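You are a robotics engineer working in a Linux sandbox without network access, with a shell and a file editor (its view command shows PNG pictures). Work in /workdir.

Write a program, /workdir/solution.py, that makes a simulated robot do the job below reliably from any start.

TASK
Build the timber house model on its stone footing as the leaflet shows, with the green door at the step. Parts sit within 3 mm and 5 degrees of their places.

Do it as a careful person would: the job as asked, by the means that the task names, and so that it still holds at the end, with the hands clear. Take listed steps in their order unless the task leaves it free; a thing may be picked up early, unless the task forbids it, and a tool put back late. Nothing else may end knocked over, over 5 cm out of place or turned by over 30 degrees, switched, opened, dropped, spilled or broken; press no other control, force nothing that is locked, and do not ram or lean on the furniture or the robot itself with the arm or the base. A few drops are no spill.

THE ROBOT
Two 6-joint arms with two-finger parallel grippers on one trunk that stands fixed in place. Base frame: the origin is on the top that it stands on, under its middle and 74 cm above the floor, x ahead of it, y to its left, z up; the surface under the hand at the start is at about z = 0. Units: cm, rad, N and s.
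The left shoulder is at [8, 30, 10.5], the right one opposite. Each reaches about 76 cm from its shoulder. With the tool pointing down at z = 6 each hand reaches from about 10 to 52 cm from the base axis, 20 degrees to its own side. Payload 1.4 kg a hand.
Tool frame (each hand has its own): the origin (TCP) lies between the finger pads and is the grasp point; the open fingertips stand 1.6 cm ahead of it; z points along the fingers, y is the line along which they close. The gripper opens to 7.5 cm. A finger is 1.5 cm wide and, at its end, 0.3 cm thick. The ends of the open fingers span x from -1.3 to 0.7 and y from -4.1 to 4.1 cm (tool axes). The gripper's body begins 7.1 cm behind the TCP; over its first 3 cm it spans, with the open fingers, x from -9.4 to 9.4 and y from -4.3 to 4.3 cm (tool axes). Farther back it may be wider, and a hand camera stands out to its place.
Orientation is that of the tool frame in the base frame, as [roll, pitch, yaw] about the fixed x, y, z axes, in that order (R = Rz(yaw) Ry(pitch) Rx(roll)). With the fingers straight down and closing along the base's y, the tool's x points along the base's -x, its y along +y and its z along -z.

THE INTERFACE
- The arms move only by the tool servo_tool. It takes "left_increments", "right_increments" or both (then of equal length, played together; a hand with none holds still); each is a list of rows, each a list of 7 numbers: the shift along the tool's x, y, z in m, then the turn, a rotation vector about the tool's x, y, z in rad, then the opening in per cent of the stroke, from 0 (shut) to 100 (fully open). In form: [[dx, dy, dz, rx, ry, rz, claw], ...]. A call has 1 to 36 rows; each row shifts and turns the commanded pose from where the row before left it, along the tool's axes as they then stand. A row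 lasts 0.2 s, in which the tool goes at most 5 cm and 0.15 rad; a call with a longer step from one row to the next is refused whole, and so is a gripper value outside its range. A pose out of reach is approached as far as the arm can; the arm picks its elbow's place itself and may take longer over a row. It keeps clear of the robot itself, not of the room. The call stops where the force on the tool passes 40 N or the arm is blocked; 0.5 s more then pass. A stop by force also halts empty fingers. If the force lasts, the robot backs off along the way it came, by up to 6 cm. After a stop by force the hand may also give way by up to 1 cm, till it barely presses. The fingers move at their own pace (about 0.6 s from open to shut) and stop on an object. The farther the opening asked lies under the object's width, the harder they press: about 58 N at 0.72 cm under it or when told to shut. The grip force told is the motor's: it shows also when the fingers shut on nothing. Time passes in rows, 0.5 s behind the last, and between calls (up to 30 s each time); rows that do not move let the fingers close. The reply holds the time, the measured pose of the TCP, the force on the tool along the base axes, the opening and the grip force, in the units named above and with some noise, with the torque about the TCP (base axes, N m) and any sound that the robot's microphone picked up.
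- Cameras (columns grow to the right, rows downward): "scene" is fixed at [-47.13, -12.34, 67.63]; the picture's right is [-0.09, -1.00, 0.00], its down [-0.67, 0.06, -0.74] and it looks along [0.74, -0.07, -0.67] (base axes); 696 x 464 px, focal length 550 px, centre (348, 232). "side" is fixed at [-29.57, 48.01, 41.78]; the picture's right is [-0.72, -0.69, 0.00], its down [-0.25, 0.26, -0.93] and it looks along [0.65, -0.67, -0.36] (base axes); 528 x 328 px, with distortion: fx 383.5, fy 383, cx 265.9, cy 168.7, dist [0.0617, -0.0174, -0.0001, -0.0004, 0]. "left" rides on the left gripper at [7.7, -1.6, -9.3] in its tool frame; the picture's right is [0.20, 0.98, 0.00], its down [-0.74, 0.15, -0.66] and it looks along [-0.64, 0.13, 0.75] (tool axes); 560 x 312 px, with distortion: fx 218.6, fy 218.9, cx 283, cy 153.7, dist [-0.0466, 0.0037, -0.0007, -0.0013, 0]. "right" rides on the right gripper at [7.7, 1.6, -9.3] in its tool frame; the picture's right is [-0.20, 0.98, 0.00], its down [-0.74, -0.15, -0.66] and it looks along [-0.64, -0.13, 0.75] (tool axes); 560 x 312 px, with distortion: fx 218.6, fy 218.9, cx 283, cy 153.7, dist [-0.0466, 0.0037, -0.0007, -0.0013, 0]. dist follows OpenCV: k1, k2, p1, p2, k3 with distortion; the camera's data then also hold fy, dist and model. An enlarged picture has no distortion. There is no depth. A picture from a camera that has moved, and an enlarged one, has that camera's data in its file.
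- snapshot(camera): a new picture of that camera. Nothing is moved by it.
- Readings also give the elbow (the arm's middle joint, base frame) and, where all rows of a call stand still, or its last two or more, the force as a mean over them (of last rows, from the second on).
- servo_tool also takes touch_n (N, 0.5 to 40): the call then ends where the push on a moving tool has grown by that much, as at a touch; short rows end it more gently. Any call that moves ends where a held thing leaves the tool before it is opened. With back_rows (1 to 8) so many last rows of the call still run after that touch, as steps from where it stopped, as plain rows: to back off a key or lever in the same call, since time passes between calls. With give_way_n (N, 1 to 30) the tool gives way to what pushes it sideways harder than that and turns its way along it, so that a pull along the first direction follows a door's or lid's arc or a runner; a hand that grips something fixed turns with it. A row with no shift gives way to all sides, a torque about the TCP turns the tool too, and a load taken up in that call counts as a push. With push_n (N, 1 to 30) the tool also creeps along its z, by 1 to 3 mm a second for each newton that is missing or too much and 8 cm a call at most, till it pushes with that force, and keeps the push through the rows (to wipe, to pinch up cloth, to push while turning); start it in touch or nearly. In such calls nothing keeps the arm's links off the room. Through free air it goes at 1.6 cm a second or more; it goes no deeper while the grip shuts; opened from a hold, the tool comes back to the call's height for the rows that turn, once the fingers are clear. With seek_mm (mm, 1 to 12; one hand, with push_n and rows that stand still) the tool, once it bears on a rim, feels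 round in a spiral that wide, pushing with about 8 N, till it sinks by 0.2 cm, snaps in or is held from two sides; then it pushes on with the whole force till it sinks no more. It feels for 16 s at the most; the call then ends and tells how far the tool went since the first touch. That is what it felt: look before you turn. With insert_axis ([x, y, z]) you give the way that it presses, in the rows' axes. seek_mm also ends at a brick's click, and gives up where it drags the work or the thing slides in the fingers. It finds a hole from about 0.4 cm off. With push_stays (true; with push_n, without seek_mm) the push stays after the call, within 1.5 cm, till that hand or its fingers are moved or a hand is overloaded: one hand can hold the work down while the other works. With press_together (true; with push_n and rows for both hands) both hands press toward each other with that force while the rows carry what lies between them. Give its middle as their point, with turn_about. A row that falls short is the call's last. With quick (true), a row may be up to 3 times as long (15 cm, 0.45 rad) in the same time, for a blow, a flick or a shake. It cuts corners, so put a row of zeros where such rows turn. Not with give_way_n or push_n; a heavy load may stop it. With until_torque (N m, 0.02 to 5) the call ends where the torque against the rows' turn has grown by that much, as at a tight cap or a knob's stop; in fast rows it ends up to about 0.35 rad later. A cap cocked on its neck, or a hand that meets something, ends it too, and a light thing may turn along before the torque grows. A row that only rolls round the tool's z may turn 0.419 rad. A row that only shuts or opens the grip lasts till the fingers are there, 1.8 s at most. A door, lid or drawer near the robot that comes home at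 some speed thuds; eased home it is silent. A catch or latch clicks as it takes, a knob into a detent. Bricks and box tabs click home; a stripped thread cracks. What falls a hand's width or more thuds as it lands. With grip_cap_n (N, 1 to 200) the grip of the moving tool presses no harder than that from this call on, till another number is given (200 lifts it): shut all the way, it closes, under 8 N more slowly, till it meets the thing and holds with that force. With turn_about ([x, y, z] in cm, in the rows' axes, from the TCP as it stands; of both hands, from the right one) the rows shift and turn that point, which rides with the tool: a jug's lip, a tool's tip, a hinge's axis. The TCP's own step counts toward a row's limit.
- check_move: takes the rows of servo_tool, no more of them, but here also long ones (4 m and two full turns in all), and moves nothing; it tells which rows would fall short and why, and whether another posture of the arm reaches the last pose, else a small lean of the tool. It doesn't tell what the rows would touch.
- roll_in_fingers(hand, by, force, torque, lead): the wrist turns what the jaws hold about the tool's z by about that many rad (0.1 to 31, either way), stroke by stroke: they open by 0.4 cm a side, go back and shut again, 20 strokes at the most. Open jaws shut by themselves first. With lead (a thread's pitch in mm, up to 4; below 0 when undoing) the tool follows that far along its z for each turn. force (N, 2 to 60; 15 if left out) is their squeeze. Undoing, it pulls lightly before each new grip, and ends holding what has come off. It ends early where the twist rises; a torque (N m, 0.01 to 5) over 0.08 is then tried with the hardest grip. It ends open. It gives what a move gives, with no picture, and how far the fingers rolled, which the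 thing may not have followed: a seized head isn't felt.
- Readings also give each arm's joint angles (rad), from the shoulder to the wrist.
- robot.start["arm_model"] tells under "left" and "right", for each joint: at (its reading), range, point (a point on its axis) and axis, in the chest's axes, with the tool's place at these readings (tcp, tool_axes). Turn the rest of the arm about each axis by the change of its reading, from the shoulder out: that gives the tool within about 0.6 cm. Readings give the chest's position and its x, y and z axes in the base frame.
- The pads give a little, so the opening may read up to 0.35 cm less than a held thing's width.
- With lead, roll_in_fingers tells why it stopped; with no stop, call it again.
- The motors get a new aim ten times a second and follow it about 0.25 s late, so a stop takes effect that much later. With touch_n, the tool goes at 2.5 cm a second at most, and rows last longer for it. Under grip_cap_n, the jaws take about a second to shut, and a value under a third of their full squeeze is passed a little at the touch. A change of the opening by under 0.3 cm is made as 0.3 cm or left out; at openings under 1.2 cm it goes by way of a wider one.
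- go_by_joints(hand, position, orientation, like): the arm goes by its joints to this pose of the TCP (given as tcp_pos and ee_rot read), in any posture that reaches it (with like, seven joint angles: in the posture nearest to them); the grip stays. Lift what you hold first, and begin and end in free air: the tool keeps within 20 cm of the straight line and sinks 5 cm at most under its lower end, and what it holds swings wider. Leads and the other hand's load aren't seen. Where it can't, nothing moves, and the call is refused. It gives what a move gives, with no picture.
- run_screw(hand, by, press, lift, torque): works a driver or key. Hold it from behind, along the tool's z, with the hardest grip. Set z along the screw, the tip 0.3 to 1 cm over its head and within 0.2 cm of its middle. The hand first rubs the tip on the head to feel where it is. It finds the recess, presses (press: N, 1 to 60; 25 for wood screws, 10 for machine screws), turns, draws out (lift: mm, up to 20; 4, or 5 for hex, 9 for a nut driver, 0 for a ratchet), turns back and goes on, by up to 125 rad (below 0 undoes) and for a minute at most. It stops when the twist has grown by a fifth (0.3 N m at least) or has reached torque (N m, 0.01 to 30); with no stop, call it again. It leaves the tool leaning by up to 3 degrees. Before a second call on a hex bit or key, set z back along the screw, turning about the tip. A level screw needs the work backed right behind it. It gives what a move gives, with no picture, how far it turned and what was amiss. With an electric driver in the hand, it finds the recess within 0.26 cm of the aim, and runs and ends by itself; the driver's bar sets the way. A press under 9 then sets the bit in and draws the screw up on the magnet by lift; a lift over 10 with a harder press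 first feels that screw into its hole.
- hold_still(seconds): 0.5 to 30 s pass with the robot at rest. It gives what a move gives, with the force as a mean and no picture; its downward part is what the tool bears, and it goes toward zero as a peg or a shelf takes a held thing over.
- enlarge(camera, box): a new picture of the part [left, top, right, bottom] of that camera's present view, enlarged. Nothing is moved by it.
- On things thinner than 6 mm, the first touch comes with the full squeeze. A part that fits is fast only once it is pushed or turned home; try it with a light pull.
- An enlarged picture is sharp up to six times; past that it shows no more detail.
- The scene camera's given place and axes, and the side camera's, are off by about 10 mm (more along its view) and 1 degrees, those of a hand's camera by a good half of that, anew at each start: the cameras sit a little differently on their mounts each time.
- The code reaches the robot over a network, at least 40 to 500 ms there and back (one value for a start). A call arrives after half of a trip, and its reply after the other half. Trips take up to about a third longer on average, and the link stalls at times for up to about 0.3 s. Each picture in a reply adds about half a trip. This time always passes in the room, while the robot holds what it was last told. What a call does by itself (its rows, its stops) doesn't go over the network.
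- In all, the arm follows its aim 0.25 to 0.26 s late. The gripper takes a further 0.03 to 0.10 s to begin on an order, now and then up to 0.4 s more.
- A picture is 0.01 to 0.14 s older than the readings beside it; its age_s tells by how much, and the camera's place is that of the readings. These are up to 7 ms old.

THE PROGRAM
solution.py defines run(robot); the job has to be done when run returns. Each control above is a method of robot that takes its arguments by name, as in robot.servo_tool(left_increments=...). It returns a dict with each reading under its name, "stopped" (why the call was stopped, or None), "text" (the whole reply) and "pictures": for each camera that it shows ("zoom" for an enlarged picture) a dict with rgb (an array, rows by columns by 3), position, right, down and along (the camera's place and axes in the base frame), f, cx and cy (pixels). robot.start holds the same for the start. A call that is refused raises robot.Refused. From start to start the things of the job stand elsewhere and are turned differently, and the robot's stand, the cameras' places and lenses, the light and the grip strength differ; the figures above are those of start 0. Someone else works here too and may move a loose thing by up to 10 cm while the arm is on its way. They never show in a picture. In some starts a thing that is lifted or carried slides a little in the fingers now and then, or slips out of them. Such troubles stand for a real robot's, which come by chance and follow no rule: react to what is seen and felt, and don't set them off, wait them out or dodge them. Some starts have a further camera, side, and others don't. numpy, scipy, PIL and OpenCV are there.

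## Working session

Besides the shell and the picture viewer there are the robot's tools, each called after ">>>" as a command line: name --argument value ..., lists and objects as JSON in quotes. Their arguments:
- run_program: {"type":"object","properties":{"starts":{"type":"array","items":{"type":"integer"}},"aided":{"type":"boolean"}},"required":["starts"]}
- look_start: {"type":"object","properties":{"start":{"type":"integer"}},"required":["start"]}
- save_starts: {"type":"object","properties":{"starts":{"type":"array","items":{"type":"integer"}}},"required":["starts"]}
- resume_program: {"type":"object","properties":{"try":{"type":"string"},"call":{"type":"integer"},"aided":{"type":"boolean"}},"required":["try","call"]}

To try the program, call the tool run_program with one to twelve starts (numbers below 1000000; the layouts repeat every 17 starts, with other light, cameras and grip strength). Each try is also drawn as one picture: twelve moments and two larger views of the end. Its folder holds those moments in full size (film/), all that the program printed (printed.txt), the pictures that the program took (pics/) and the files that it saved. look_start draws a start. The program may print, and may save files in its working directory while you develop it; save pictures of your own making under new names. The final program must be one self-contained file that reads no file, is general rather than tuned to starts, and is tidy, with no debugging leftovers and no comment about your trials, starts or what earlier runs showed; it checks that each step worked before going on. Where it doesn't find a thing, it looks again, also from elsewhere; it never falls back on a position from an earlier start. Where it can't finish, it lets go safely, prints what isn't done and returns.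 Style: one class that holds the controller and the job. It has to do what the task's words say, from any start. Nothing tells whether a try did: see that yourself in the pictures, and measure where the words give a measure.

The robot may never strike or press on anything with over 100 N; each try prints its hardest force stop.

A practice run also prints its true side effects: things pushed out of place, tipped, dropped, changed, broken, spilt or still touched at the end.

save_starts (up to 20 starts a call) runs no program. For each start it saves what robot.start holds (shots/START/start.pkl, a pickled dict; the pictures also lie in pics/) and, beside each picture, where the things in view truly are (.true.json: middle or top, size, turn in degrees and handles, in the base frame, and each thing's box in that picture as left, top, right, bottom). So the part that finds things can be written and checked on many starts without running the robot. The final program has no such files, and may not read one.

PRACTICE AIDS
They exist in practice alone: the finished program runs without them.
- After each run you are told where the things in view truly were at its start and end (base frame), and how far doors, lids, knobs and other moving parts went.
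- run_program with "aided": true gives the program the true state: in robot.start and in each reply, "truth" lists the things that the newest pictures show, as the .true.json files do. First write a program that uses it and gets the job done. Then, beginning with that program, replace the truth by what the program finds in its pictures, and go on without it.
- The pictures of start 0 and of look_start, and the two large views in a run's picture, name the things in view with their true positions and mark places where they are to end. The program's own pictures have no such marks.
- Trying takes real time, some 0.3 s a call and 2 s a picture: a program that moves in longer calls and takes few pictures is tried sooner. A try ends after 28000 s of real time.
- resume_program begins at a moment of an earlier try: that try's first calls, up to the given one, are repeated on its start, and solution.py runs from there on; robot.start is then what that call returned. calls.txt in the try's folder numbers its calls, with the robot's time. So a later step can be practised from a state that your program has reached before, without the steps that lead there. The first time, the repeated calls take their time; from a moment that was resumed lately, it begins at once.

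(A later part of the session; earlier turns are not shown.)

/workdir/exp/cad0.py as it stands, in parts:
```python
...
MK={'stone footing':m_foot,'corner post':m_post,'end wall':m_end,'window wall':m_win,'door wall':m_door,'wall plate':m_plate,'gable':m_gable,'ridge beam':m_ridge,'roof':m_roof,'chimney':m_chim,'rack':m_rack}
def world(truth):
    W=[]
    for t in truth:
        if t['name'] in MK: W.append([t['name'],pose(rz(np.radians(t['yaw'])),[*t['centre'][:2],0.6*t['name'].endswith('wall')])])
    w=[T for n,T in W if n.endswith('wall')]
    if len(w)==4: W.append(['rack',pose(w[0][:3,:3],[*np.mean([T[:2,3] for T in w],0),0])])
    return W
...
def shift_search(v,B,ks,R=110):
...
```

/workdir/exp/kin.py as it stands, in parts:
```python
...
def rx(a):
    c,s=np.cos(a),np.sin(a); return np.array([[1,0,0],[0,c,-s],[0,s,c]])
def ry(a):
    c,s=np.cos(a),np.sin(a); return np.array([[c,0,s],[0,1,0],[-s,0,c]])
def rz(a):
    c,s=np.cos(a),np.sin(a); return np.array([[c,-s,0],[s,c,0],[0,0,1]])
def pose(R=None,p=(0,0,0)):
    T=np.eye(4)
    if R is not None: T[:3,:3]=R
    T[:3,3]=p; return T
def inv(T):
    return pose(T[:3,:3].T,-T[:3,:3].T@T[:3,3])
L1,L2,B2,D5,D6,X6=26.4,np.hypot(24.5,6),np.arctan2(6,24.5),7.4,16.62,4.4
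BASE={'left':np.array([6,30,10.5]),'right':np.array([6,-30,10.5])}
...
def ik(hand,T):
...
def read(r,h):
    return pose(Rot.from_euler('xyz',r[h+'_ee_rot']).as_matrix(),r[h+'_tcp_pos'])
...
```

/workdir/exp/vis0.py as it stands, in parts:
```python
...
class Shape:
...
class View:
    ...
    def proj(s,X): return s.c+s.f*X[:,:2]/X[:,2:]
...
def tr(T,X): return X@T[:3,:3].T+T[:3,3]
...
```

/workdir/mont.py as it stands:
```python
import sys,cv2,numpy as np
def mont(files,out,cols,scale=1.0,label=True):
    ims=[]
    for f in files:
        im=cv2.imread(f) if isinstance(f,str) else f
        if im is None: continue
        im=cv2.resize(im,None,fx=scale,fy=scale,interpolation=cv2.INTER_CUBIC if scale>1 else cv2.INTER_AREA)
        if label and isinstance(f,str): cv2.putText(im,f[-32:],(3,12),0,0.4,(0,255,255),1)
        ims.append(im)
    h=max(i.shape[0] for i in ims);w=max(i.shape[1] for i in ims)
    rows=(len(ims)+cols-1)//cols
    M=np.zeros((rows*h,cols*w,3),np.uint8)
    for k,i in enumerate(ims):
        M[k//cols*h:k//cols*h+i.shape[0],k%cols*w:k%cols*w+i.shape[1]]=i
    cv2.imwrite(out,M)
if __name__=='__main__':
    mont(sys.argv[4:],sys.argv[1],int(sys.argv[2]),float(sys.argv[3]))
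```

```bash
cd /workdir && cat exp/vis0.py exp/cad0.py && cat exp/par.json 2>/dev/null || cat par.json
```

```text
import numpy as np, cv2, itertools
from scipy.spatial import ConvexHull
from kin import *
def box(x0,x1,y0,y1,z0,z1): return np.array(list(itertools.product((x0,x1),(y0,y1),(z0,z1))),float)
class Shape:
    def __init__(s,solids,lines=(),step=0.25):
        s.planes=[];s.mat=[];segs=[];ids=[]
        for V,m in solids:
            V=np.asarray(V,float); E=np.unique(ConvexHull(V).equations.round(6),axis=0)
            s.planes.append(E); s.mat.append(m)
            on=np.abs(V@E[:,:3].T+E[:,3])<1e-4
            for i,j in itertools.combinations(range(len(V)),2):
                if (on[i]&on[j]).sum()>=2: segs.append((V[i],V[j])); ids.append((len(s.mat)-1,i,j))
        allv=np.vstack([v for v,_ in solids]); s.lo,s.hi=allv.min(0),allv.max(0)
        s.all=np.vstack(s.planes); s.starts=np.cumsum([0]+[len(p) for p in s.planes])[:-1]
        def samp(segs):
            P=[];D=[];I=[]
            for k,(a,b) in enumerate(segs):
                a,b=np.asarray(a,float),np.asarray(b,float)
                L=np.linalg.norm(b-a); n=max(1,int(round(L/step)))
                P.append(a+(b-a)*((np.arange(n)+.5)/n)[:,None]); D.append(np.tile((b-a)/L,(n,1))); I+= [k]*n
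            return np.vstack(P),np.vstack(D),np.array(I)
        P,D,I=samp(segs)
        u=np.cross(D,[0.31,0.52,0.79]); u/=np.linalg.norm(u,axis=1)[:,None]; v=np.cross(D,u)
        a=np.arange(24)*np.pi/12
        ring=P[:,None]+0.004*(u[:,None]*np.cos(a)[:,None]+v[:,None]*np.sin(a)[:,None])
        M=s.material(ring.reshape(-1,3)).reshape(len(P),24); n=(M>=0).sum(1)
        mixed=np.array([len(set(m[m>=0]))>1 for m in M])
        keep=(n<24)&((n!=12)|mixed)
        P,D,I=P[keep],D[keep],I[keep]; _,k=np.unique((P*20).round(),axis=0,return_index=True)
        s.P,s.D,s.I=P[k],D[k],I[k]; s.decal=np.zeros(len(s.P),bool)
        if len(lines):
            P,D,I=samp(lines); s.P=np.vstack([s.P,P]); s.D=np.vstack([s.D,D]); s.I=np.r_[s.I,I+len(segs)]; s.decal=np.r_[s.decal,np.ones(len(P),bool)]
        s.ids=ids; s.segs=s.ends(solids,lines); A=s.segs[s.I]; s.frac=np.linalg.norm(s.P-A[:,0],axis=1)/np.linalg.norm(A[:,1]-A[:,0],axis=1)
    def ends(s,solids,lines): return np.array([(solids[k][0][i],solids[k][0][j]) for k,i,j in s.ids]+list(lines),float)
    def points(s,solids,lines):
        A=s.ends(solids,lines)[s.I]; return A[:,0]+(A[:,1]-A[:,0])*s.frac[:,None]
    def material(s,X):
        d=np.maximum.reduceat(X@s.all[:,:3].T+s.all[:,3],s.starts,axis=1)
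        return np.where(d.min(1)<0,np.array(s.mat)[d.argmin(1)],-1)
    def cast(s,o,d):
        den=d@s.all[:,:3].T; num=-(s.all[:,:3]@o+s.all[:,3]); den[np.abs(den)<1e-9]=1e-9
        t=num/den; tin=np.where(den<0,t,-np.inf)
        a=np.maximum.reduceat(tin,s.starts,axis=1); b=np.minimum.reduceat(np.where(den>0,t,np.inf),s.starts,axis=1)
        a=np.where((a<b)&(a>0),a,np.inf); k=a.argmin(1); tt=a[np.arange(len(d)),k]
        own=np.repeat(np.arange(len(s.planes)),[len(p) for p in s.planes])
        face=np.where(own==k[:,None],tin,-np.inf).argmax(1)
        return tt,np.array(s.mat)[k],s.all[face,:3]
class View:
    def __init__(s,p):
        s.rgb=p['rgb']; R=np.array([p['right'],p['down'],p['along']]).T; u,_,vt=np.linalg.svd(R)
        s.T=pose(u@vt,p['position']); s.f,s.c=p['f'],np.array([p['cx'],p['cy']])-0.5
        s.im=s.rgb.astype(np.float32)
    def proj(s,X): return s.c+s.f*X[:,:2]/X[:,2:]
    def rays(s,U): return np.c_[(U-s.c)/s.f,np.ones(len(U))]
def tr(T,X): return X@T[:3,:3].T+T[:3,3]
def cast(bodies,d):
    t=np.full(len(d),np.inf); m=np.full(len(d),-1); N=np.zeros((len(d),3)); who=np.full(len(d),-1)
    for k,(sh,T) in enumerate(bodies):
        I=inv(T); a,mm,n=sh.cast(I[:3,3],d@I[:3,:3].T); b=a<t
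        t[b]=a[b]; m[b]=mm[b]; N[b]=n[b]@T[:3,:3].T; who[b]=k
    return t,m,N,who
def visible(v,bodies,k,clear=2.5):
    sh,T=bodies[k]; X=tr(T,sh.P); idx=np.where(X[:,2]>1)[0]; X=X[idx]; U=v.proj(X); H,W=v.rgb.shape[:2]
    g=(U[:,0]>3)&(U[:,0]<W-4)&(U[:,1]>3)&(U[:,1]<H-4); idx,X,U=idx[g],X[g],U[g]
    if not len(idx): return idx
    t=cast(bodies,v.rays(U))[0]; g=t>X[:,2]-0.03; idx,X,U=idx[g],X[g],U[g]
    if not len(idx) or not clear: return idx
    d=v.proj(X+0.01*sh.D[idx]@T[:3,:3].T)-U; d/=np.linalg.norm(d,axis=1)[:,None]; n=np.c_[-d[:,1],d[:,0]]
    c=[cast(bodies,v.rays(U+o*n)) for o in(-clear,-0.4,0.4,clear)]
    def same(a,b,cs): return (a[3]==b[3])&((a[3]<0)|((a[1]==b[1])&((a[2]*b[2]).sum(1)>cs)&(np.abs(np.nan_to_num(a[0],posinf=0)-np.nan_to_num(b[0],posinf=0))<1.0)))
    return idx[(~same(c[1],c[2],0.8)|sh.decal[idx])&same(c[0],c[1],0.3 )&same(c[2],c[3],0.3)]
def jac(v,T,P,D):
    "pixel, normal, and d(normal offset)/d(twist in the body's frame)"
    X=tr(T,P); U=v.proj(X); d=v.proj(X+0.01*D@T[:3,:3].T)-U; d/=np.linalg.norm(d,axis=1)[:,None]; n=np.c_[-d[:,1],d[:,0]]
    g=np.c_[n,-(n*X[:,:2]).sum(1)/X[:,2]]*v.f/X[:,2:]; g=g@T[:3,:3]
    return U,n,np.c_[g,np.cross(P,g)]
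def exp6(x): return pose(Rot.from_rotvec(x[3:]).as_matrix(),x[:3])
def log6(T): return np.r_[T[:3,3],Rot.from_matrix(T[:3,:3]).as_rotvec()]
def profile(im,U,n,L,st=0.5):
    o=np.arange(-L,L+1e-3,st); t=np.c_[n[:,1],-n[:,0]]; acc=0
    for a in(-1.5,0,1.5):
        Q=(U[:,None]+o[:,None]*n[:,None]+a*t[:,None]).astype(np.float32)
        acc=acc+cv2.remap(im,Q[...,0],Q[...,1],cv2.INTER_CUBIC,borderMode=cv2.BORDER_REPLICATE)
    return o,acc/3
def measure(v,U,n,sig):
    from scipy.ndimage import gaussian_filter1d as gf
    o,pr=profile(v.im,U,n,int(2.5*sig+4)); g=np.linalg.norm(gf(pr,2,axis=1,order=1,mode='nearest'),axis=2)*2
    pk=np.zeros_like(g,bool); pk[:,1:-1]=(g[:,1:-1]>=g[:,:-2])&(g[:,1:-1]>g[:,2:])&(g[:,1:-1]>2.5)
    sc=pk*np.minimum(g,25)*np.exp(-.5*(o/sig)**2); k=sc.argmax(1).clip(1,len(o)-2); i=np.arange(len(U))
    a,b,c=g[i,k-1],g[i,k],g[i,k+1]; off=o[k]+0.5*np.clip(0.5*(a-c)/np.minimum(a-2*b+c,-1e-6),-1,1)
    return off,np.minimum(b/15,1)*(sc.max(1)>0.1)
def track(v,bodies,k,T0=None,Hp=None,sigs=(8,5,3,2,1.5,1.5)):
    sh,T=bodies[k]; T0=T if T0 is None else T0; Hp=np.diag([1,1,1,100,100,100.]) if Hp is None else Hp
    for sg in sigs:
        bodies[k]=(sh,T); idx=visible(v,bodies,k)
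        if len(idx)<8: return T,None
        U,n,J=jac(v,T,sh.P[idx],sh.D[idx]); off,w=measure(v,U,n,sg); x=np.zeros(6); e=log6(inv(T0)@T)
        for it in range(8):
            r=off-J@x; ww=w/(1+(r/(0.3*sg))**2)**2/(0.5*sg)**2*0.3
            Hh=J.T@(J*ww[:,None]); x=np.linalg.solve(Hh+Hp,J.T@(ww*off)-Hp@e)
        T=T@exp6(x)
    bodies[k]=(sh,T); r=off-J@x
    return T,dict(idx=idx,r=r,w=w,H=Hh,inl=((np.abs(r)<0.8)&(w>0)).mean(),J=J)
def draw(v,bodies,sc=2,col=(0,255,0),im=None):
    if im is None: im=cv2.resize(v.rgb[...,::-1].copy(),None,fx=sc,fy=sc,interpolation=cv2.INTER_CUBIC)
    for k,(sh,T) in enumerate(bodies):
        idx=visible(v,bodies,k,0)
        for u in v.proj(tr(T,sh.P[idx])): cv2.circle(im,tuple(((u+.5)*sc*8-4).astype(int)),6,col,-1,cv2.LINE_AA,3)
    return im
def footing(a=1.15,step=(1.8,-7.2,-5.8,3.1)):
    S=[]
    xs=[-10,-6-a,-6+a,6-a,6+a,10]; ys=[-8,-4-a,-4+a,4-a,4+a,8]
    for i in (0,2,4): S.append((box(xs[i],xs[i+1],-8,8,1.0,2.5),0))
    for i in (1,3):
        for j in (0,2,4): S.append((box(xs[i],xs[i+1],ys[j],ys[j+1],1.0,2.5),0))
    S.append((box(-10,10,-8,8,0,1.0),1)); S.append((box(-step[0],step[0],step[1],step[2],2.5,step[3]),2))
    return Shape(S)
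from vis0 import *
def prism(prof,axis,a,b):
    return np.array([np.insert(np.array(p,float),axis,t) for p in prof for t in (a,b)])
def rect(axis,t,u0,u1,v0,v1):
    P=[np.insert(np.array(p,float),axis,t) for p in [(u0,v0),(u1,v0),(u1,v1),(u0,v1)]]; return list(zip(P,P[1:]+P[:1]))
def ring(x,y,z,r,n=16): return [np.array([x+r*np.cos(a),y+r*np.sin(a),z]) for a in np.arange(n)*2*np.pi/n]
def loop(P): return list(zip(P,P[1:]+P[:1]))
def m_foot(a=1.05,ay=1.05,c=0.15,cz=0.15,zb=1.0,zf=1.2,sx=1.8,s0=-7.4,s1=-5.8,sz=3.0,px=6,py=4):
    S=[(box(g*(px+a),g*10,-8,8,zb,2.5),0) for g in(-1,1)]+[(box(a-px,px-a,-8,8,zb,2.5),0)]
    for k in(-1,1):
        for g in(-1,1): S.append((prism([(g*8,zb),(g*8,2.5),(g*(py+ay+c),2.5),(g*(py+ay),2.5-cz),(g*(py+ay),zb)],0,k*px-a,k*px+a),0))
        S.append((prism([(g*u,v) for g in(-1,1) for u,v in[(py-ay,zb),(py-ay,2.5-cz),(py-ay-c,2.5)]],0,k*px-a,k*px+a),0))
    return S+[(box(-10,10,-8,8,0,zb),1),(box(-sx,sx,s0,s1,2.5,sz),2)],[]
def m_post(w=0.375,d=0.5,c=0.15,cz=0.15,H=8,r=0.35,rt=0.2,zt=9.55):
    S=[(box(-1,d,-1,d,0,H),3)]
    S.append((prism([(-1,0),(-w,0),(-w,H-cz),(-w-c,H),(-1,H)],0,d,1),3)); S.append((prism([(-1,0),(-w,0),(-w,H-cz),(-w-c,H),(-1,H)],1,d,1),3))
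    S.append((np.array([(x,y,z) for x,y in[(w,w),(w,1),(1,w),(1,1)] for z in(0,H-cz)]+list(box(w+c,1,w+c,1,H,H)[::2])),3))
    S.append((np.array(ring(0,0,H,r)+ring(0,0,zt,r)+ring(0,0,9.8,rt)),2))
    return S,[]
def window(x,h,z0,z1): return [l for y in(-.3,.3) for l in rect(1,y,x-h,x+h,z0,z1)]
def m_end(L=3.425,h=1.1,z0=2.7,z1=5.0): return [(box(-L,L,-.3,.3,0,6.5),4)],window(0,h,z0,z1)
def m_win(L=5.425,h=1.1,z0=2.7,z1=5.0,x=2.4): return [(box(-L,L,-.3,.3,0,6.5),4)],window(-x,h,z0,z1)+window(x,h,z0,z1)
def m_door(L=5.425,h=1.1,z0=2.7,z1=5.0,x=3.1,dw=1.35,dz=5.2): return [(box(-L,L,-.3,.3,0,6.5),4)],window(-x,h,z0,z1)+window(x,h,z0,z1)+window(0,dw,0,dz)
def m_plate(L=7.6,x=6,r=0.4,w=1): return [(box(-L,L,-w,w,0,1),2)],loop(ring(x,0,1,r))+loop(ring(-x,0,1,r))
def m_gable(L=5.8,zb=1.1,t=0.45,l=5.6,z0=1.2,n=0.675,zn=3.6,n2=0.83,H=4.7,zc=4.5,w=1):
    return [(box(-w,w,-L,L,0,zb),3),(box(-t,t,-n,n,zb,zn),4)]+[(prism([(g*n,zb),(g*l,zb),(g*l,z0),(g*n2,H),(g*n,zc)],0,-t,t),4) for g in(-1,1)],[]
def m_ridge(L=7.8,k=5.4,zk=0.8,zb=2.1,p=0.4,c=0.15,H=5.2,w=.6,wk=.6,cz=.2):
    return [(box(-L,L,-w,w,zk,zb),2),(box(-k,k,-wk,wk,0,zk),2),(np.vstack([box(-p,p,-p,p,zb,H-cz),box(c-p,p-c,c-p,p-c,H,H)[::2]]),2)],[]
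def m_roof(L=8.6,Y=7.2,ye=6.95,ze=0.35,w=1.0,zc=5.2,H=6.4,zu=4.9,a=0.475,zi=4.6):
    return [(prism([(g*ye,0),(g*Y,ze),(g*w,zc),(g*(w-.25),zi+.25)],0,-L,L),5) for g in(-1,1)]+[(box(-L,L,-w,w,zu,H),5)],rect(2,H,-a,a,-a,a)
def m_chim(w=1.1,a=0.475,H=3): return [(box(-w,w,-w,w,0,H),6)],rect(2,H,-a,a,-a,a)
def m_rack(w=4.0,L=10.2,H=2.2,s=0.4,p=5.5,zb=0.6):
    e=[-L]+[k*p+g*s for k in(-1.5,-.5,.5,1.5) for g in(-1,1)]+[L]
    return [(box(-w,w,-L,L,0,zb),2)]+[(box(-w,w,e[i],e[i+1],zb,H),2) for i in range(0,10,2)],[]
MK={'stone footing':m_foot,'corner post':m_post,'end wall':m_end,'window wall':m_win,'door wall':m_door,'wall plate':m_plate,'gable':m_gable,'ridge beam':m_ridge,'roof':m_roof,'chimney':m_chim,'rack':m_rack}
def world(truth):
    W=[]
    for t in truth:
        if t['name'] in MK: W.append([t['name'],pose(rz(np.radians(t['yaw'])),[*t['centre'][:2],0.6*t['name'].endswith('wall')])])
    w=[T for n,T in W if n.endswith('wall')]
    if len(w)==4: W.append(['rack',pose(w[0][:3,:3],[*np.mean([T[:2,3] for T in w],0),0])])
    return W
def gradmaps(v,s=1.5):
    im=cv2.GaussianBlur(np.sqrt(v.im)*16,(0,0),s); gx,gy=cv2.Sobel(im,-1,1,0)/8*s,cv2.Sobel(im,-1,0,1)/8*s; M=[]
    for a in np.arange(8)*np.pi/8:
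        g=np.linalg.norm(gx*np.cos(a)+gy*np.sin(a),axis=2)-np.linalg.norm(gy*np.cos(a)-gx*np.sin(a),axis=2); M.append(np.clip(g/5,0,1))
    return np.array(M,np.float32)
def shift_search(v,B,ks,R=110):
    M=gradmaps(v,2.0); H,W=M.shape[1:]; K=np.zeros((8,H,W),np.float32)
    for k in ks:
        sh,T=B[k]; idx=visible(v,B,k,1.0)
        if len(idx)<3: continue
        U,n,J=jac(v,T,sh.P[idx],sh.D[idx]); o=(np.arctan2(n[:,1],n[:,0])/np.pi*8).round().astype(int)%8; K[o,U[:,1].round().astype(int),U[:,0].round().astype(int)]=1
    S=sum(cv2.matchTemplate(cv2.copyMakeBorder(M[o],R,R,R,R,cv2.BORDER_CONSTANT,value=0.05),K[o],cv2.TM_CCORR) for o in range(8))/max(K.sum(),1)
    y,x=np.unravel_index(S.argmax(),S.shape); d=np.array([x-R,y-R])
    a=v.rays(np.array([[W/2,H/2]])); b=v.rays(np.array([[W/2,H/2]])+d)
    return pose(Rot.align_vectors(b,a)[0].as_matrix()),S.max()
{"stone footing": {"a": 1.021, "ay": 1.044, "c": 0.084, "cz": 0.138, "zb": 1.304, "zf": 1.2, "sx": 1.769, "s0": -7.377, "s1": -5.821, "sz": 2.954, "px": 6, "py": 4}, "corner post": {"w": 0.355, "d": 0.503, "c": 0.151, "cz": 0.15, "H": 7.807, "r": 0.355, "rt": 0.2, "zt": 9.422}, "end wall": {"L": 3.425, "h": 1.114, "z0": 2.768, "z1": 5.12}, "window wall": {"L": 5.425, "h": 1.002, "z0": 2.731, "z1": 5.108, "x": 2.331}, "door wall": {"L": 5.425, "h": 1.12, "z0": 2.736, "z1": 5.114, "x": 3.203, "dw": 1.413, "dz": 5.364}, "wall plate": {"L": 7.6, "x": 6.019, "r": 0.409, "w": 0.976}, "gable": {"L": 5.8, "zb": 1.222, "t": 0.406, "l": 5.808, "z0": 1.229, "n": 0.64, "zn": 3.436, "n2": 0.786, "H": 4.7, "zc": 4.536, "w": 0.977}, "ridge beam": {"L": 7.8, "k": 5.559, "zk": 0.645, "zb": 1.982, "p": 0.405, "c": 0.009, "H": 5.2, "w": 0.596, "wk": 0.606, "cz": 0.202}, "roof": {"L": 8.6, "Y": 7.2, "ye": 6.88, "ze": 0.471, "w": 0.897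, "zc": 5.032, "H": 6.4, "zu": 4.982, "a": 0.478, "zi": 4.277}, "chimney": {"w": 1.1, "a": 0.459, "H": 3}, "rack": {"w": 3.887, "L": 10.096, "H": 2.172, "s": 0.381, "p": 5.5, "zb": 0.6}}
```

```bash
cd /workdir && rm -f exp/cal0.pkl exp/obs.pkl exp/obs2.pkl; df -h /workdir | tail -1; python3 mont.py v/a.png 3 0.85 shots/{1,3,5,8,14,15}/pics/000_scene.png; cat shots/5/pics/000_scene.true.json | head -c 3500; ls shots/5/pics
```

```text
/dev/vda        252G  2.1G   80G   3% /
{"time_s": 0.0, "things": [{"name": "stone footing", "centre": [35.6, 12.7, 1.3], "size": [20.0, 16.0, 2.5], "yaw": -93.0, "tilt": 0, "foot_top_z": [0.0, 2.5], "box": [244, 185, 398, 295]}, {"name": "corner post", "centre": [20.6, 30.3, 4.9], "size": [2.0, 2.0, 9.8], "yaw": -70.0, "tilt": 0, "foot_top_z": [0.0, 9.8], "box": [165, 202, 190, 252]}, {"name": "corner post", "centre": [35.2, 26.2, 4.9], "size": [2.0, 2.0, 9.8], "yaw": 18.0, "tilt": 0, "foot_top_z": [0.0, 9.8], "box": [247, 166, 266, 215]}, {"name": "corner post", "centre": [26.2, 39.1, 4.9], "size": [2.0, 2.0, 9.8], "yaw": -106.0, "tilt": 0, "foot_top_z": [0.0, 9.8], "box": [154, 165, 178, 213]}, {"name": "corner post", "centre": [27.9, 56.0, 4.9], "size": [2.0, 2.0, 9.8], "yaw": 17.0, "tilt": 0, "foot_top_z": [0.0, 9.8]}, {"name": "window wall", "centre": [37.8, 41.6, 3.9], "size": [10.8, 0.6, 6.5], "yaw": -8.0, "tilt": 0, "foot_top_z": [0.6, 7.1], "box": [176, 129, 228, 184]}, {"name": "end wall", "centre": [37.1, 36.1, 3.9], "size": [6.9, 0.6, 6.5], "yaw": -8.0, "tilt": 0, "foot_top_z": [0.6, 7.1], "box": [204, 146, 239, 186]}, {"name": "end wall", "centre": [38.5, 47.0, 3.9], "size": [6.9, 0.6, 6.5], "yaw": -8.0, "tilt": 0, "foot_top_z": [0.6, 7.1], "box": [167, 122, 201, 161]}, {"name": "door wall", "centre": [39.3, 52.5, 3.9], "size":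 [10.9, 0.6, 6.5], "yaw": -8.0, "tilt": 0, "foot_top_z": [0.6, 7.1], "box": [143, 108, 192, 159]}, {"name": "wall plate", "centre": [20.1, 5.9, 0.5], "size": [15.2, 2.0, 1.0], "yaw": -93.0, "tilt": 0, "foot_top_z": [0.0, 1.0], "box": [254, 284, 338, 346]}, {"name": "wall plate", "centre": [24.7, -8.0, 0.5], "size": [15.2, 2.0, 1.0], "yaw": -90.0, "tilt": 0, "foot_top_z": [0.0, 1.0], "box": [343, 308, 440, 369]}, {"name": "gable", "centre": [38.8, -1.6, 2.3], "size": [2.0, 11.6, 4.7], "yaw": -99.0, "tilt": 0, "foot_top_z": [0.0, 4.7], "box": [375, 239, 430, 286]}, {"name": "gable", "centre": [40.5, -6.5, 2.3], "size": [2.0, 11.6, 4.7], "yaw": -90.0, "tilt": 0, "foot_top_z": [0.0, 4.7], "box": [411, 243, 458, 296]}, {"name": "ridge beam", "centre": [28.8, -9.8, 2.6], "size": [15.6, 1.2, 5.2], "yaw": -84.0, "tilt": 0, "foot_top_z": [0.0, 5.2], "box": [366, 296, 467, 348]}, {"name": "roof", "centre": [48.9, -20.4, 3.2], "size": [17.2, 14.4, 6.4], "yaw": -102.0, "tilt": 0, "foot_top_z": [0.0, 6.4], "box": [466, 219, 536, 312]}, {"name": "chimney", "centre": [28.4, -22.3, 1.5], "size": [2.2, 2.2, 3.0], "yaw": -79.0, "tilt": 0, "foot_top_z": [0.0, 3.0], "box": [481, 348, 504, 378]}]}000_left.json
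000_left.png
000_left.true.json
000_right.json
000_right.png
000_right.true.json
000_scene.json
000_scene.png
000_scene.true.json
000_side.json
000_side.png
000_side.true.json
```

View /workdir/v/a.png

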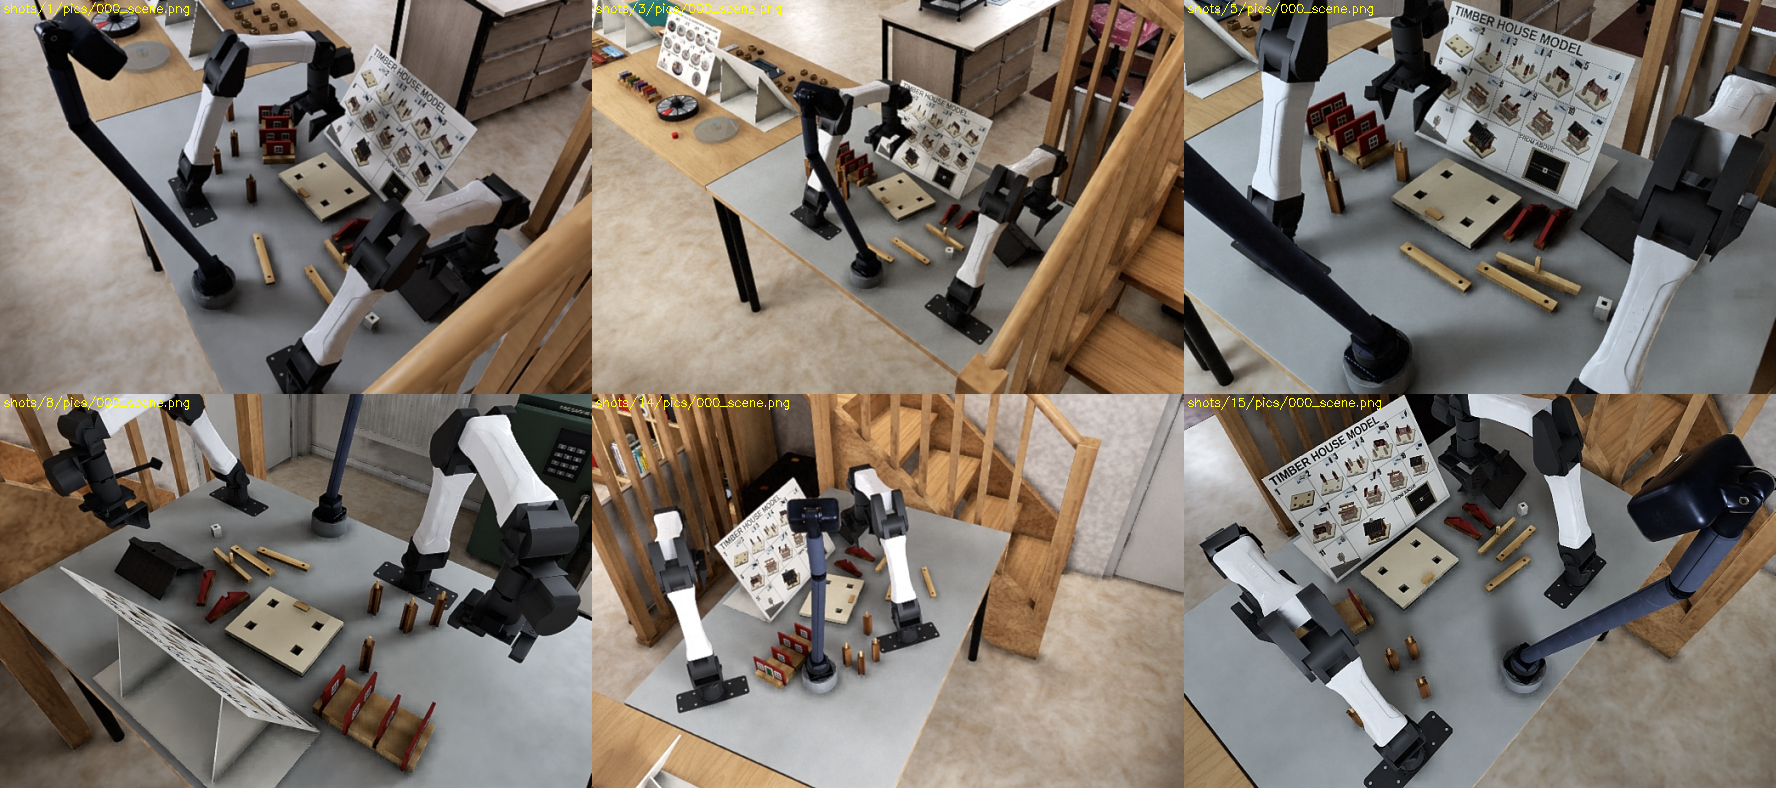

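View /workdir/start0/pics/000_scene.png

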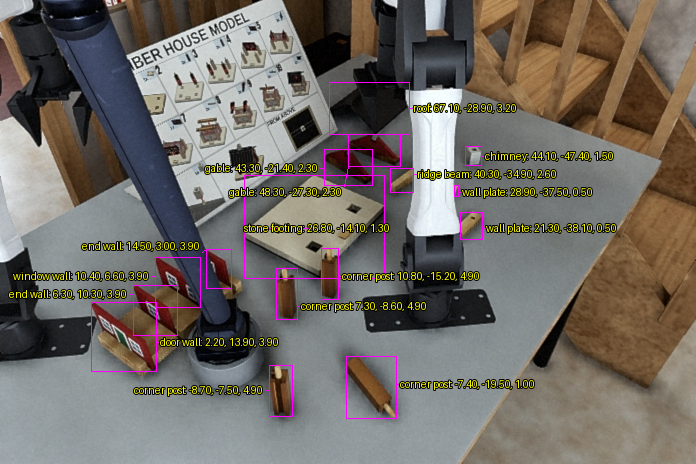

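```bash
cd /workdir && cat exp/cal3.py exp/cal0.py exp/cal1.py exp/cal5.py; ls runs/005_start5/pics | head -5; ls runs/005_start5/pics | wc -l; ls runs/006_start5/pics | wc -l
```

```text
from cad0 import *
exec(open('drv.py').read())
from scipy.optimize import least_squares
np.set_printoptions(precision=2,suppress=True,linewidth=170)
out=pickle.load(open('cal0.pkl','rb')); sh=Shape(*m_foot(a=1.03,ay=1.04,zb=1.3))
for run,res in out.items():
    for i,r in enumerate(res):
        B=[(sh,r[6])]; T,info=track(r[5],B,0,Hp=np.eye(6)*0.01,sigs=(3,2,1.5,1.5)); res[i]=(*r[:3],r[3]@r[6]@inv(T),info,r[5],T)
pickle.dump(out,open('cal3.pkl','wb'))
from vis0 import *
import sys; sys.path.insert(0,'..'); from mont import mont
np.set_printoptions(precision=2,suppress=True,linewidth=170)
sh=footing(); ims=[]
def cream(v):
    im=cv2.GaussianBlur(v.im,(0,0),1.2)+4; l=np.log(im); a=l[...,0]-l[...,1]; b=l[...,1]-l[...,2]
    return ((b>0.12)&(b<0.42)&(a<0.13)&(a>-0.03)&(im[...,1]>90)).astype(np.float32),(im.max(2)<70)
gx,gy=np.meshgrid(np.arange(-11.25,11.5,.5),np.arange(-9.25,9.5,.5)); G=np.c_[gx.ravel(),gy.ravel(),gx.ravel()*0+2.5]
ins=(np.abs(G[:,0])<10)&(np.abs(G[:,1])<8); hole=(np.abs(np.abs(G[:,0])-6)<1.1)&(np.abs(np.abs(G[:,1])-4)<1.1)
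wt=np.where(hole,-2,np.where(ins,1,-1))
out={}
for run in sys.argv[1:]:
    L=pickle.load(open(f'../runs/{run}/log.pkl','rb')); res=[]
    for e in L:
        v=View(e['pic']); t=[x for x in e['truth'] if x['name']=='stone footing'][0]
        F=pose(rz(np.radians(t['yaw'])),[*t['centre'][:2],0]); T=inv(v.T)@F
        m,dark=cream(v); m=np.where(dark,0.45,m).astype(np.float32); m=cv2.GaussianBlur(m,(0,0),1.5)
        x=np.zeros(6); rng=np.random.default_rng(0); sd=np.array([.5,.5,.5,.05,.05,.05])
        for it in range(7):
            X=x+rng.normal(size=(150,6))*sd; sc=[]
            for xx in X:
                U=v.proj(tr(exp6(xx)@T,G)).astype(np.float32); sc.append(cv2.remap(m,U[None,:,0],U[None,:,1],cv2.INTER_LINEAR,borderValue=0.45)[0]@wt-3*np.sum((xx[:3]/.7)**2))
            b=X[np.argsort(sc)[-15:]]; x=b.mean(0); sd=b.std(0)*0.7+sd*0.3
        B=[(sh,exp6(x)@T)]; T1,info=track(v,B,0,sigs=(5,4,3,2,1.5,1.5))
        res.append((e['cam'],e['read'],v.T,F@inv(T1),info,v,T1))
        if len(res)%8==0: ims.append(draw(v,B,1))
    out[run]=res
    print(run,np.array([r[4]['inl'] if r[4] else 0 for r in res]))
pickle.dump(out,open('cal0.pkl','wb')); mont(ims[:6],'../v/a.png',2)
from vis0 import *
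exec(open('drv.py').read())
from scipy.optimize import least_squares
np.set_printoptions(precision=2,suppress=True,linewidth=170)
out=pickle.load(open('cal0.pkl','rb')); sh=footing()
def segcheck(sh,infos,minn=40):
    A={}
    for info in infos:
        for i,r,w,J in zip(info['idx'],info['r'],info['w'],info['J']):
            if w>0: A.setdefault(sh.I[i],[]).append(np.r_[J[:3],r,w])
    for k,a in sorted(A.items()):
        a=np.array(a)
        if len(a)<minn: continue
        x=np.zeros(3)
        for it in range(10):
            w=a[:,4]/(1+((a[:,3]-a[:,:3]@x)/0.7)**2); H=a[:,:3].T@(a[:,:3]*w[:,None])+np.eye(3)*30; x=np.linalg.solve(H,a[:,:3].T@(w*a[:,3]))
        P=sh.P[sh.I==k]; print(P.mean(0),'dir',sh.D[sh.I==k][0].round(1),'n',len(a),'shift',x.round(3).tolist(),'rms %.2f'%np.median(np.abs(a[:,3]-a[:,:3]@x)))
def frames(h,q):
    S=[pose(rz(q[0]),BASE[h]),pose(ry(q[1]),(2,0,0)),pose(ry(q[2]),(0,0,L1)),pose(ry(q[3]),(-6,0,24.5)),pose(rx(q[4]),(0,0,D5)),pose(rz(q[5]))]
    return list(itertools.accumulate(S,np.matmul))
def grav(h,q):
    Fr=frames(h,q); ax=[2,1,1,1,0,2]; com=[(0,0,0),(0,0,13),(-5,0,12),(0,0,5),(0,0,2),(0.5,0,6)]; m=[0,1.47,0.98,0.47,0.4,0.7]
    C=[f[:3,:3]@c+f[:3,3] for f,c in zip(Fr,com)]
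    return np.array([sum(Fr[j][:3,ax[j]]@np.cross((C[i]-Fr[j][:3,3])/100,[0,0,-9.81*m[i]]) for i in range(j,6)) for j in range(6)])
if __name__=='__main__':
  for run,res in out.items():
    for h in ['right','left']:
        R=[r for r in res if r[0]==h]
        E=np.array([log6(inv(read(r[1],h))@r[3]@inv(CAM[h])) for r in R]); E[:,3:]*=57.3
        print(run,h,'tool err mean',E.mean(0),'sd',E.std(0))
        Q=[ik(h,r[2]@inv(CAM[h])) for r in R]; G=[grav(h,q) for q in Q]
        for mode in range(3):
            def resid(x):
                o=[]
                for r,q,g in zip(R,Q,G):
                    T=exp6(x[18:24])@fk(h,q+x[:6]+(x[12:18]*g if mode>0 else 0))@CAM[h]@exp6(x[6:12]); e=log6(inv(T)@r[3]); o.append(e*[1,1,1,25,25,25]/0.05)
                return np.r_[np.ravel(o),x[:6]/0.05,x[6:9]/0.5,x[9:12]/0.012,x[12:18]/0.02,x[18:24]/np.array([.1,.1,.01,.0001,.0001,.008] if mode<2 else [.5,.5,.5,.02,.02,.02])]
            s=least_squares(resid,np.zeros(24),loss='soft_l1'); x=s.x; e=s.fun[:6*len(R)].reshape(-1,6)*0.05/[1,1,1,25,25,25]*[1,1,1,57.3,57.3,57.3]
            print('  mode',mode,'dq',x[:6]*57.3,'cam',x[6:9],x[9:12]*57.3,'c',x[12:18]*57.3,'base',x[18:21],x[21:]*57.3,'\n      res',e.std(0))
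from cal1 import *
out=pickle.load(open('cal3.pkl','rb'))
def chain(h,q,g):
    S=[pose(None,BASE[h])@exp6(g[:6])@pose(rz(q[0])),pose(ry(q[1]),(2,0,0)),pose(ry(q[2]),(0,0,L1+g[6])),pose(ry(q[3]),(-6,0,24.5+g[7])),pose(rx(q[4]),(0,g[9],D5+g[8])),pose(rz(q[5]),(g[10],g[11],0))]
    T=np.eye(4)
    for s in S: T=T@s
    return T@pose(None,(X6,0,D6))
for run,res in out.items():
    LOG=pickle.load(open(f'../runs/{run}/log.pkl','rb'))
    for h in ['right','left']:
        R=[r for r in res if r[0]==h]; Q=np.array([ik(h,r[2]@inv(CAM[h])) for r in R]); G=np.array([grav(h,q) for q in Q]); QC=np.array([ik(h,e['cmd'][h]) for e in LOG if e['cam']==h])
        W=[np.linalg.cholesky(np.linalg.inv(np.linalg.inv(r[4]['H'])*4+np.diag([.02,.02,.02,.001,.001,.001])**2)).T for r in R]
        for mode,(sb,sl,sg,sk) in enumerate([(1,1e-4,1e-5,1e-4),(1,.4,1e-5,1e-4),(1,1e-4,.02,1e-4),(1,1e-4,1e-5,1),(.02,.4,.02,1e-4)]):
            def err(x): return [log6(inv(r[6])@inv(chain(h,q+x[:6]+x[12:18]*g+x[30:36]*(q-Q.mean(0))+x[36:42]*(q-qc),x[18:30])@CAM[h]@exp6(x[6:12]))@r[3]@r[6]) for r,q,g,qc in zip(R,Q,G,QC)]
            sd=np.r_[[.05]*6,[.5]*3,[.012]*3,[.01]*6,[sb]*3,.005,.005,.001,[sl]*6,[sg]*6,[sk]*6]
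            s=least_squares(lambda x:np.r_[np.ravel([w@e for w,e in zip(W,err(x*sd))]),x],np.zeros(42),loss='cauchy',max_nfev=25); x=s.x*sd
            E=np.array(err(x))*[10,10,10,57.3,57.3,57.3]
            print(run[4:],h[0],mode,'%.0f'%s.cost,'res',1.48*np.median(np.abs(E),0),*(['dq',x[:6]*57.3,'c',x[13:18]*57.3,'base',x[18:21],x[21:23]*57.3] if mode==0 else [x[24:30]] if mode==1 else [x[30:36]*57.3] if mode==2 else [x[36:42]] if mode==3 else []))
000_left.json
000_left.png
000_right.json
000_right.png
000_scene.json
96
64
```

```bash
cd /workdir && python3 mont.py v/a.png 4 0.8 $(ls runs/006_start5/pics/*zoom*.png | awk 'NR%2==0' | head -24)
```

```text
(no output)
```

View /workdir/v/a.png

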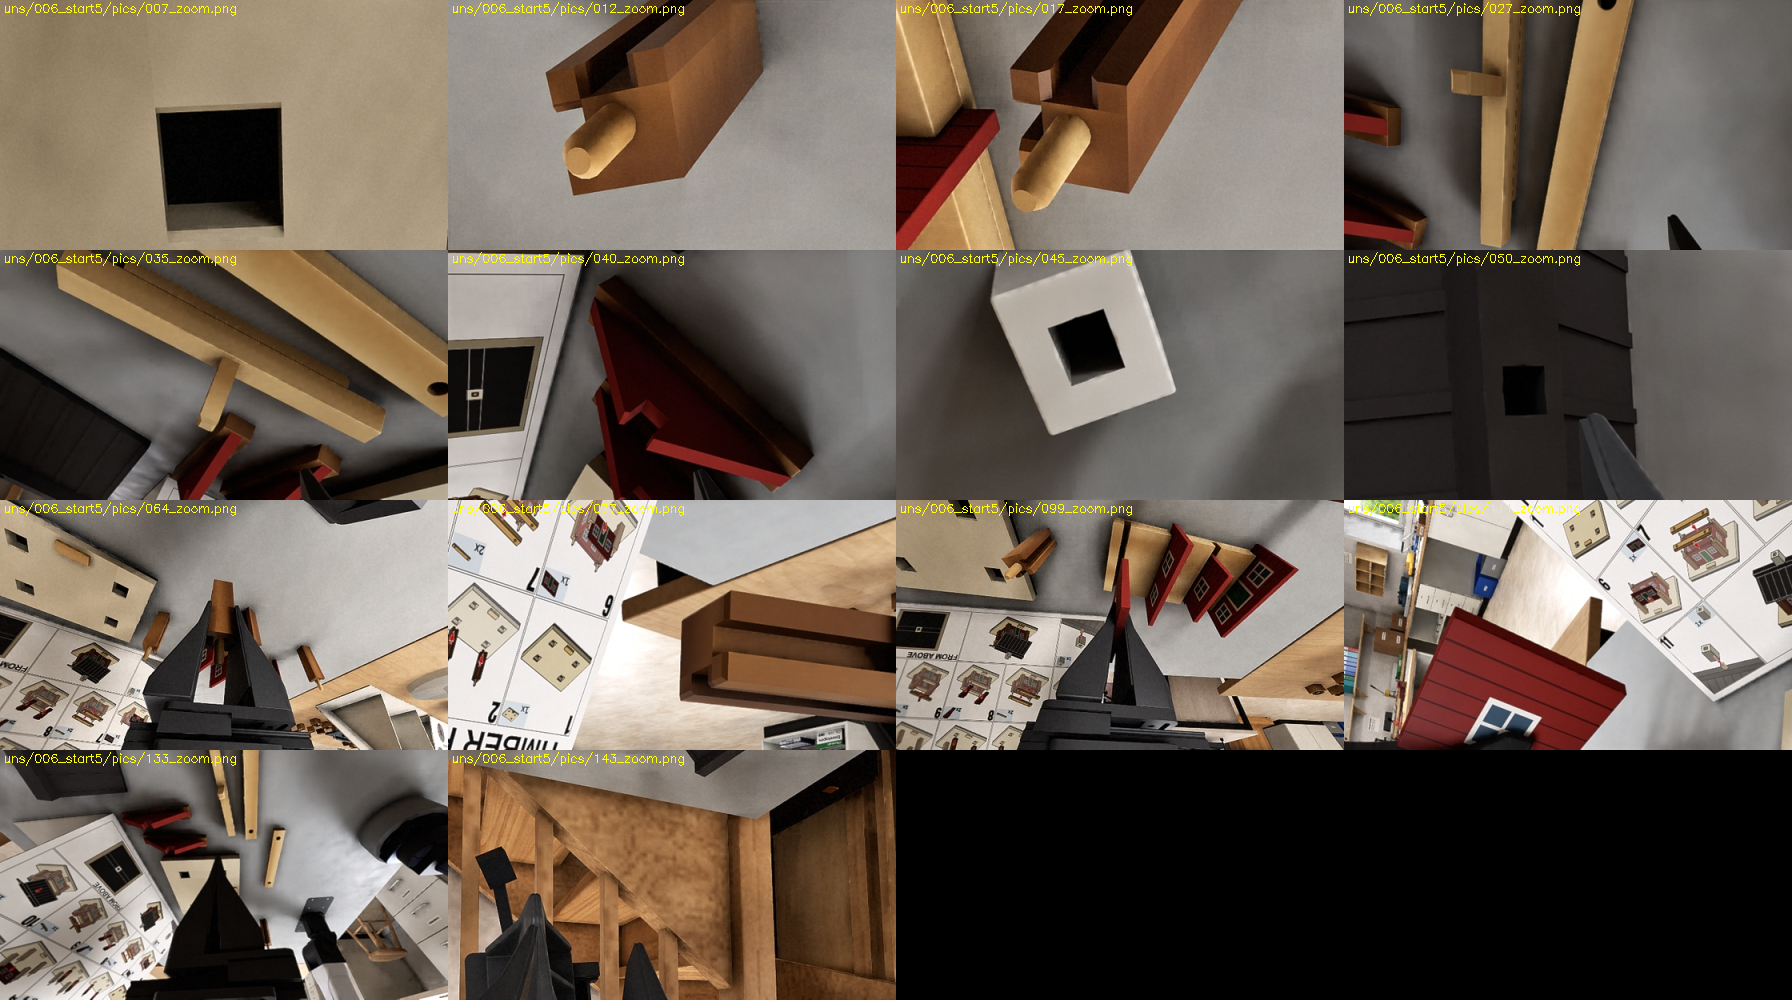

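```bash
cd /workdir/exp && cat > body.py <<'E'
from cad0 import *
import sys; sys.path.insert(0,'..'); from mont import mont
def frames(h,q):
    S=[pose(rz(q[0]),BASE[h]),pose(ry(q[1]),(2,0,0)),pose(ry(q[2]),(0,0,L1)),pose(ry(q[3]),(-6,0,24.5)),pose(rx(q[4]),(0,0,D5)),pose(rz(q[5]))@pose(None,(X6,0,D6))]
    return list(itertools.accumulate(S,np.matmul))
SP=[(0,0,0,-6,4.5),(0,2,0,0,4.8)]+[(1,0,0,z,3.8) for z in(5,9,13,17,21)]+[(1,0,0,26.4,4.8),(2,-4,0,3,4.6)]+[(2,-6,0,z,3.6) for z in(7,11,15,19)]+[(2,-6,0,24.5,4.3),(3,-3.5,0,2,3.5),(3,-5,0,7.4,3.9),(4,0,0,0,3.8),(5,-4.4,0,-12,3.6)]
MAST=[(0,0,2,4.8),(0,0,8,4)]+[(-(z-8)*.36,0,z,2.6) for z in range(12,50,4)]+[(-14,0,z,2.6) for z in(52,56,60)]+[(-11,0,65,7)]
out=[]
for n,c in [(1,'scene'),(8,'scene'),(15,'scene'),(3,'side'),(5,'side'),(14,'side')]:
    s=pickle.load(open(f'../shots/{n}/start.pkl','rb')); p=s['pictures'][c]; v=View(p)
    import json
    W=world(json.load(open(f'../shots/{n}/pics/000_{c}.true.json'))['things']); B=[(Shape(*MK[k]()),inv(v.T)@T) for k,T in W]
    D,_=shift_search(v,B,range(len(B)),25); C=D@inv(v.T)
    im=cv2.resize(v.rgb[...,::-1].copy(),None,fx=1,fy=1)
    L=list(MAST)
    for h in BASE:
        F=frames(h,ik(h,read(s,h))); L+=[(*tr(F[k],np.array([x,y,z])),r) for k,x,y,z,r in SP]
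    for x,y,z,r in L:
        X=tr(C,np.array([[x,y,z]]));
        if X[0,2]>8: cv2.circle(im,tuple(v.proj(X)[0].astype(int)),int(v.f*r/X[0,2]),(0,255,0),1)
    out.append(cv2.resize(im,(696,464)))
mont(out,'../v/a.png',3,0.9)
E
python3 body.py
```

```text
(no output)
```

View /workdir/v/a.png

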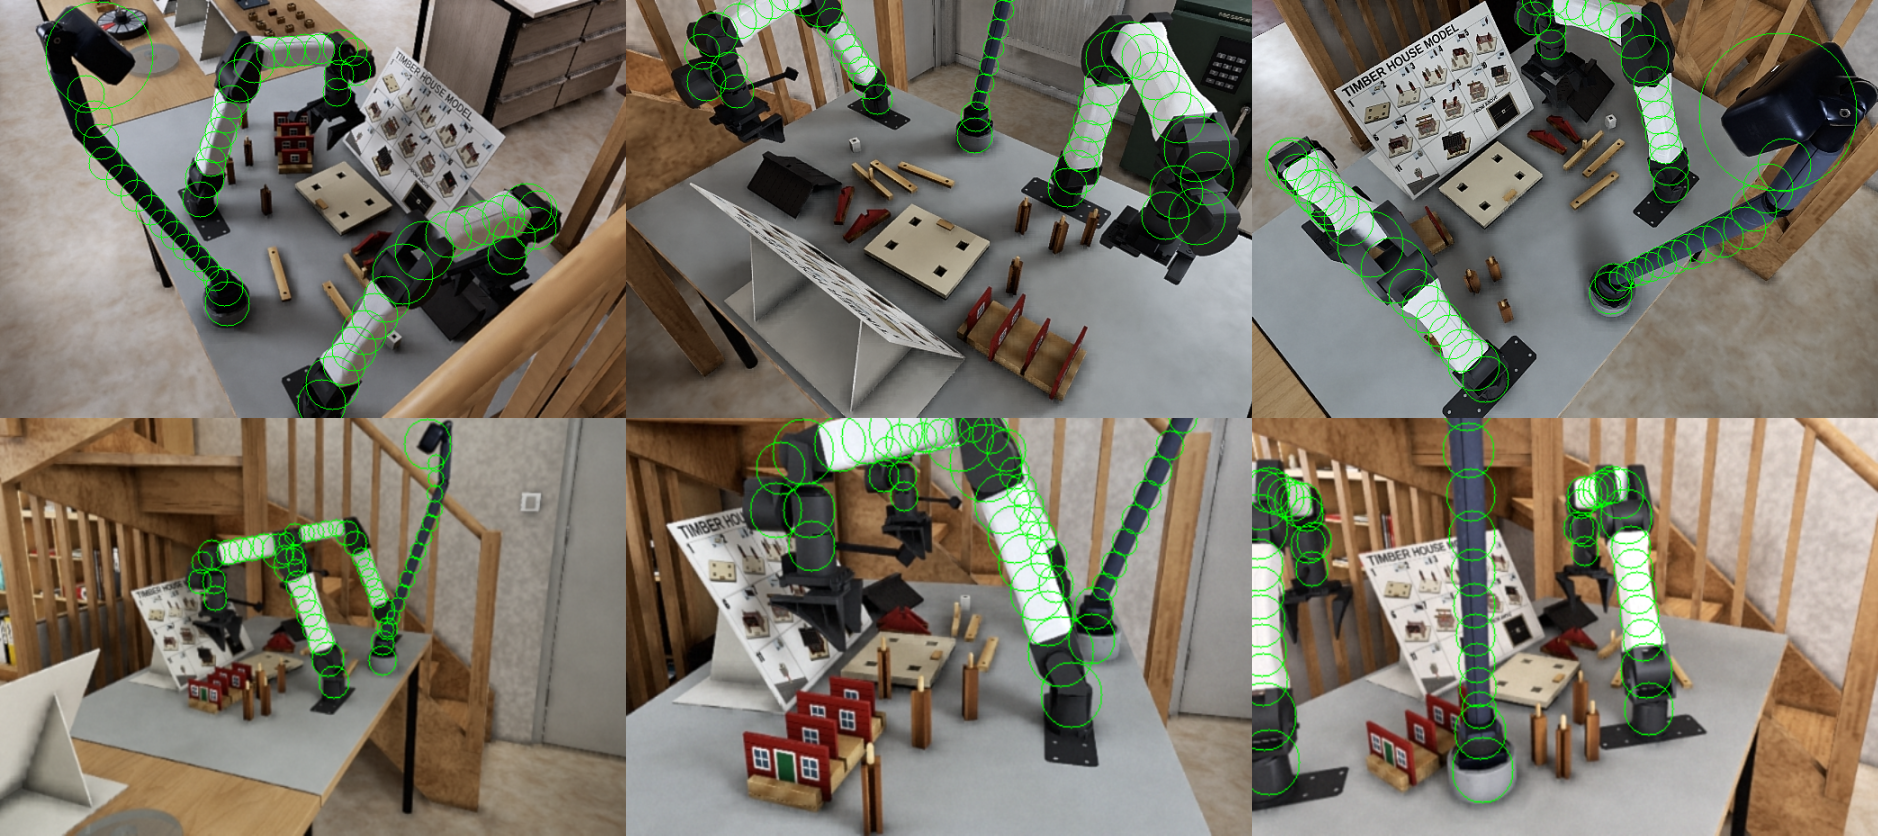

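```bash
cd /workdir/exp && cat > leaf.py <<'E'
from cad0 import *
import sys,json,glob; sys.path.insert(0,'..'); from mont import mont
out=[]
for f in sorted(glob.glob('../shots/*/pics/*.true.json')):
    th=json.load(open(f))['things']
    for t in th:
        if t['name'] not in MK: print(f,t)
E
python3 leaf.py
```

```text
../shots/14/pics/000_left.true.json {'name': 'house leaflet', 'centre': [48.7, 0.1, 13.3], 'size': [42.0, 19.3, 26.5], 'yaw': -47.0, 'tilt': 0, 'foot_top_z': [0.0, 26.5], 'box': [-10, -19, 214, 243]}
../shots/14/pics/000_right.true.json {'name': 'house leaflet', 'centre': [48.7, 0.1, 13.3], 'size': [42.0, 19.3, 26.5], 'yaw': -47.0, 'tilt': 0, 'foot_top_z': [0.0, 26.5], 'box': [391, 5, 570, 324]}
../shots/14/pics/000_scene.true.json {'name': 'house leaflet', 'centre': [48.7, 0.1, 13.3], 'size': [42.0, 19.3, 26.5], 'yaw': -47.0, 'tilt': 0, 'foot_top_z': [0.0, 26.5], 'box': [145, 99, 287, 269]}
../shots/14/pics/000_side.true.json {'name': 'house leaflet', 'centre': [48.7, 0.1, 13.3], 'size': [42.0, 19.3, 26.5], 'yaw': -47.0, 'tilt': 0, 'foot_top_z': [0.0, 26.5], 'box': [89, 87, 247, 224]}
```

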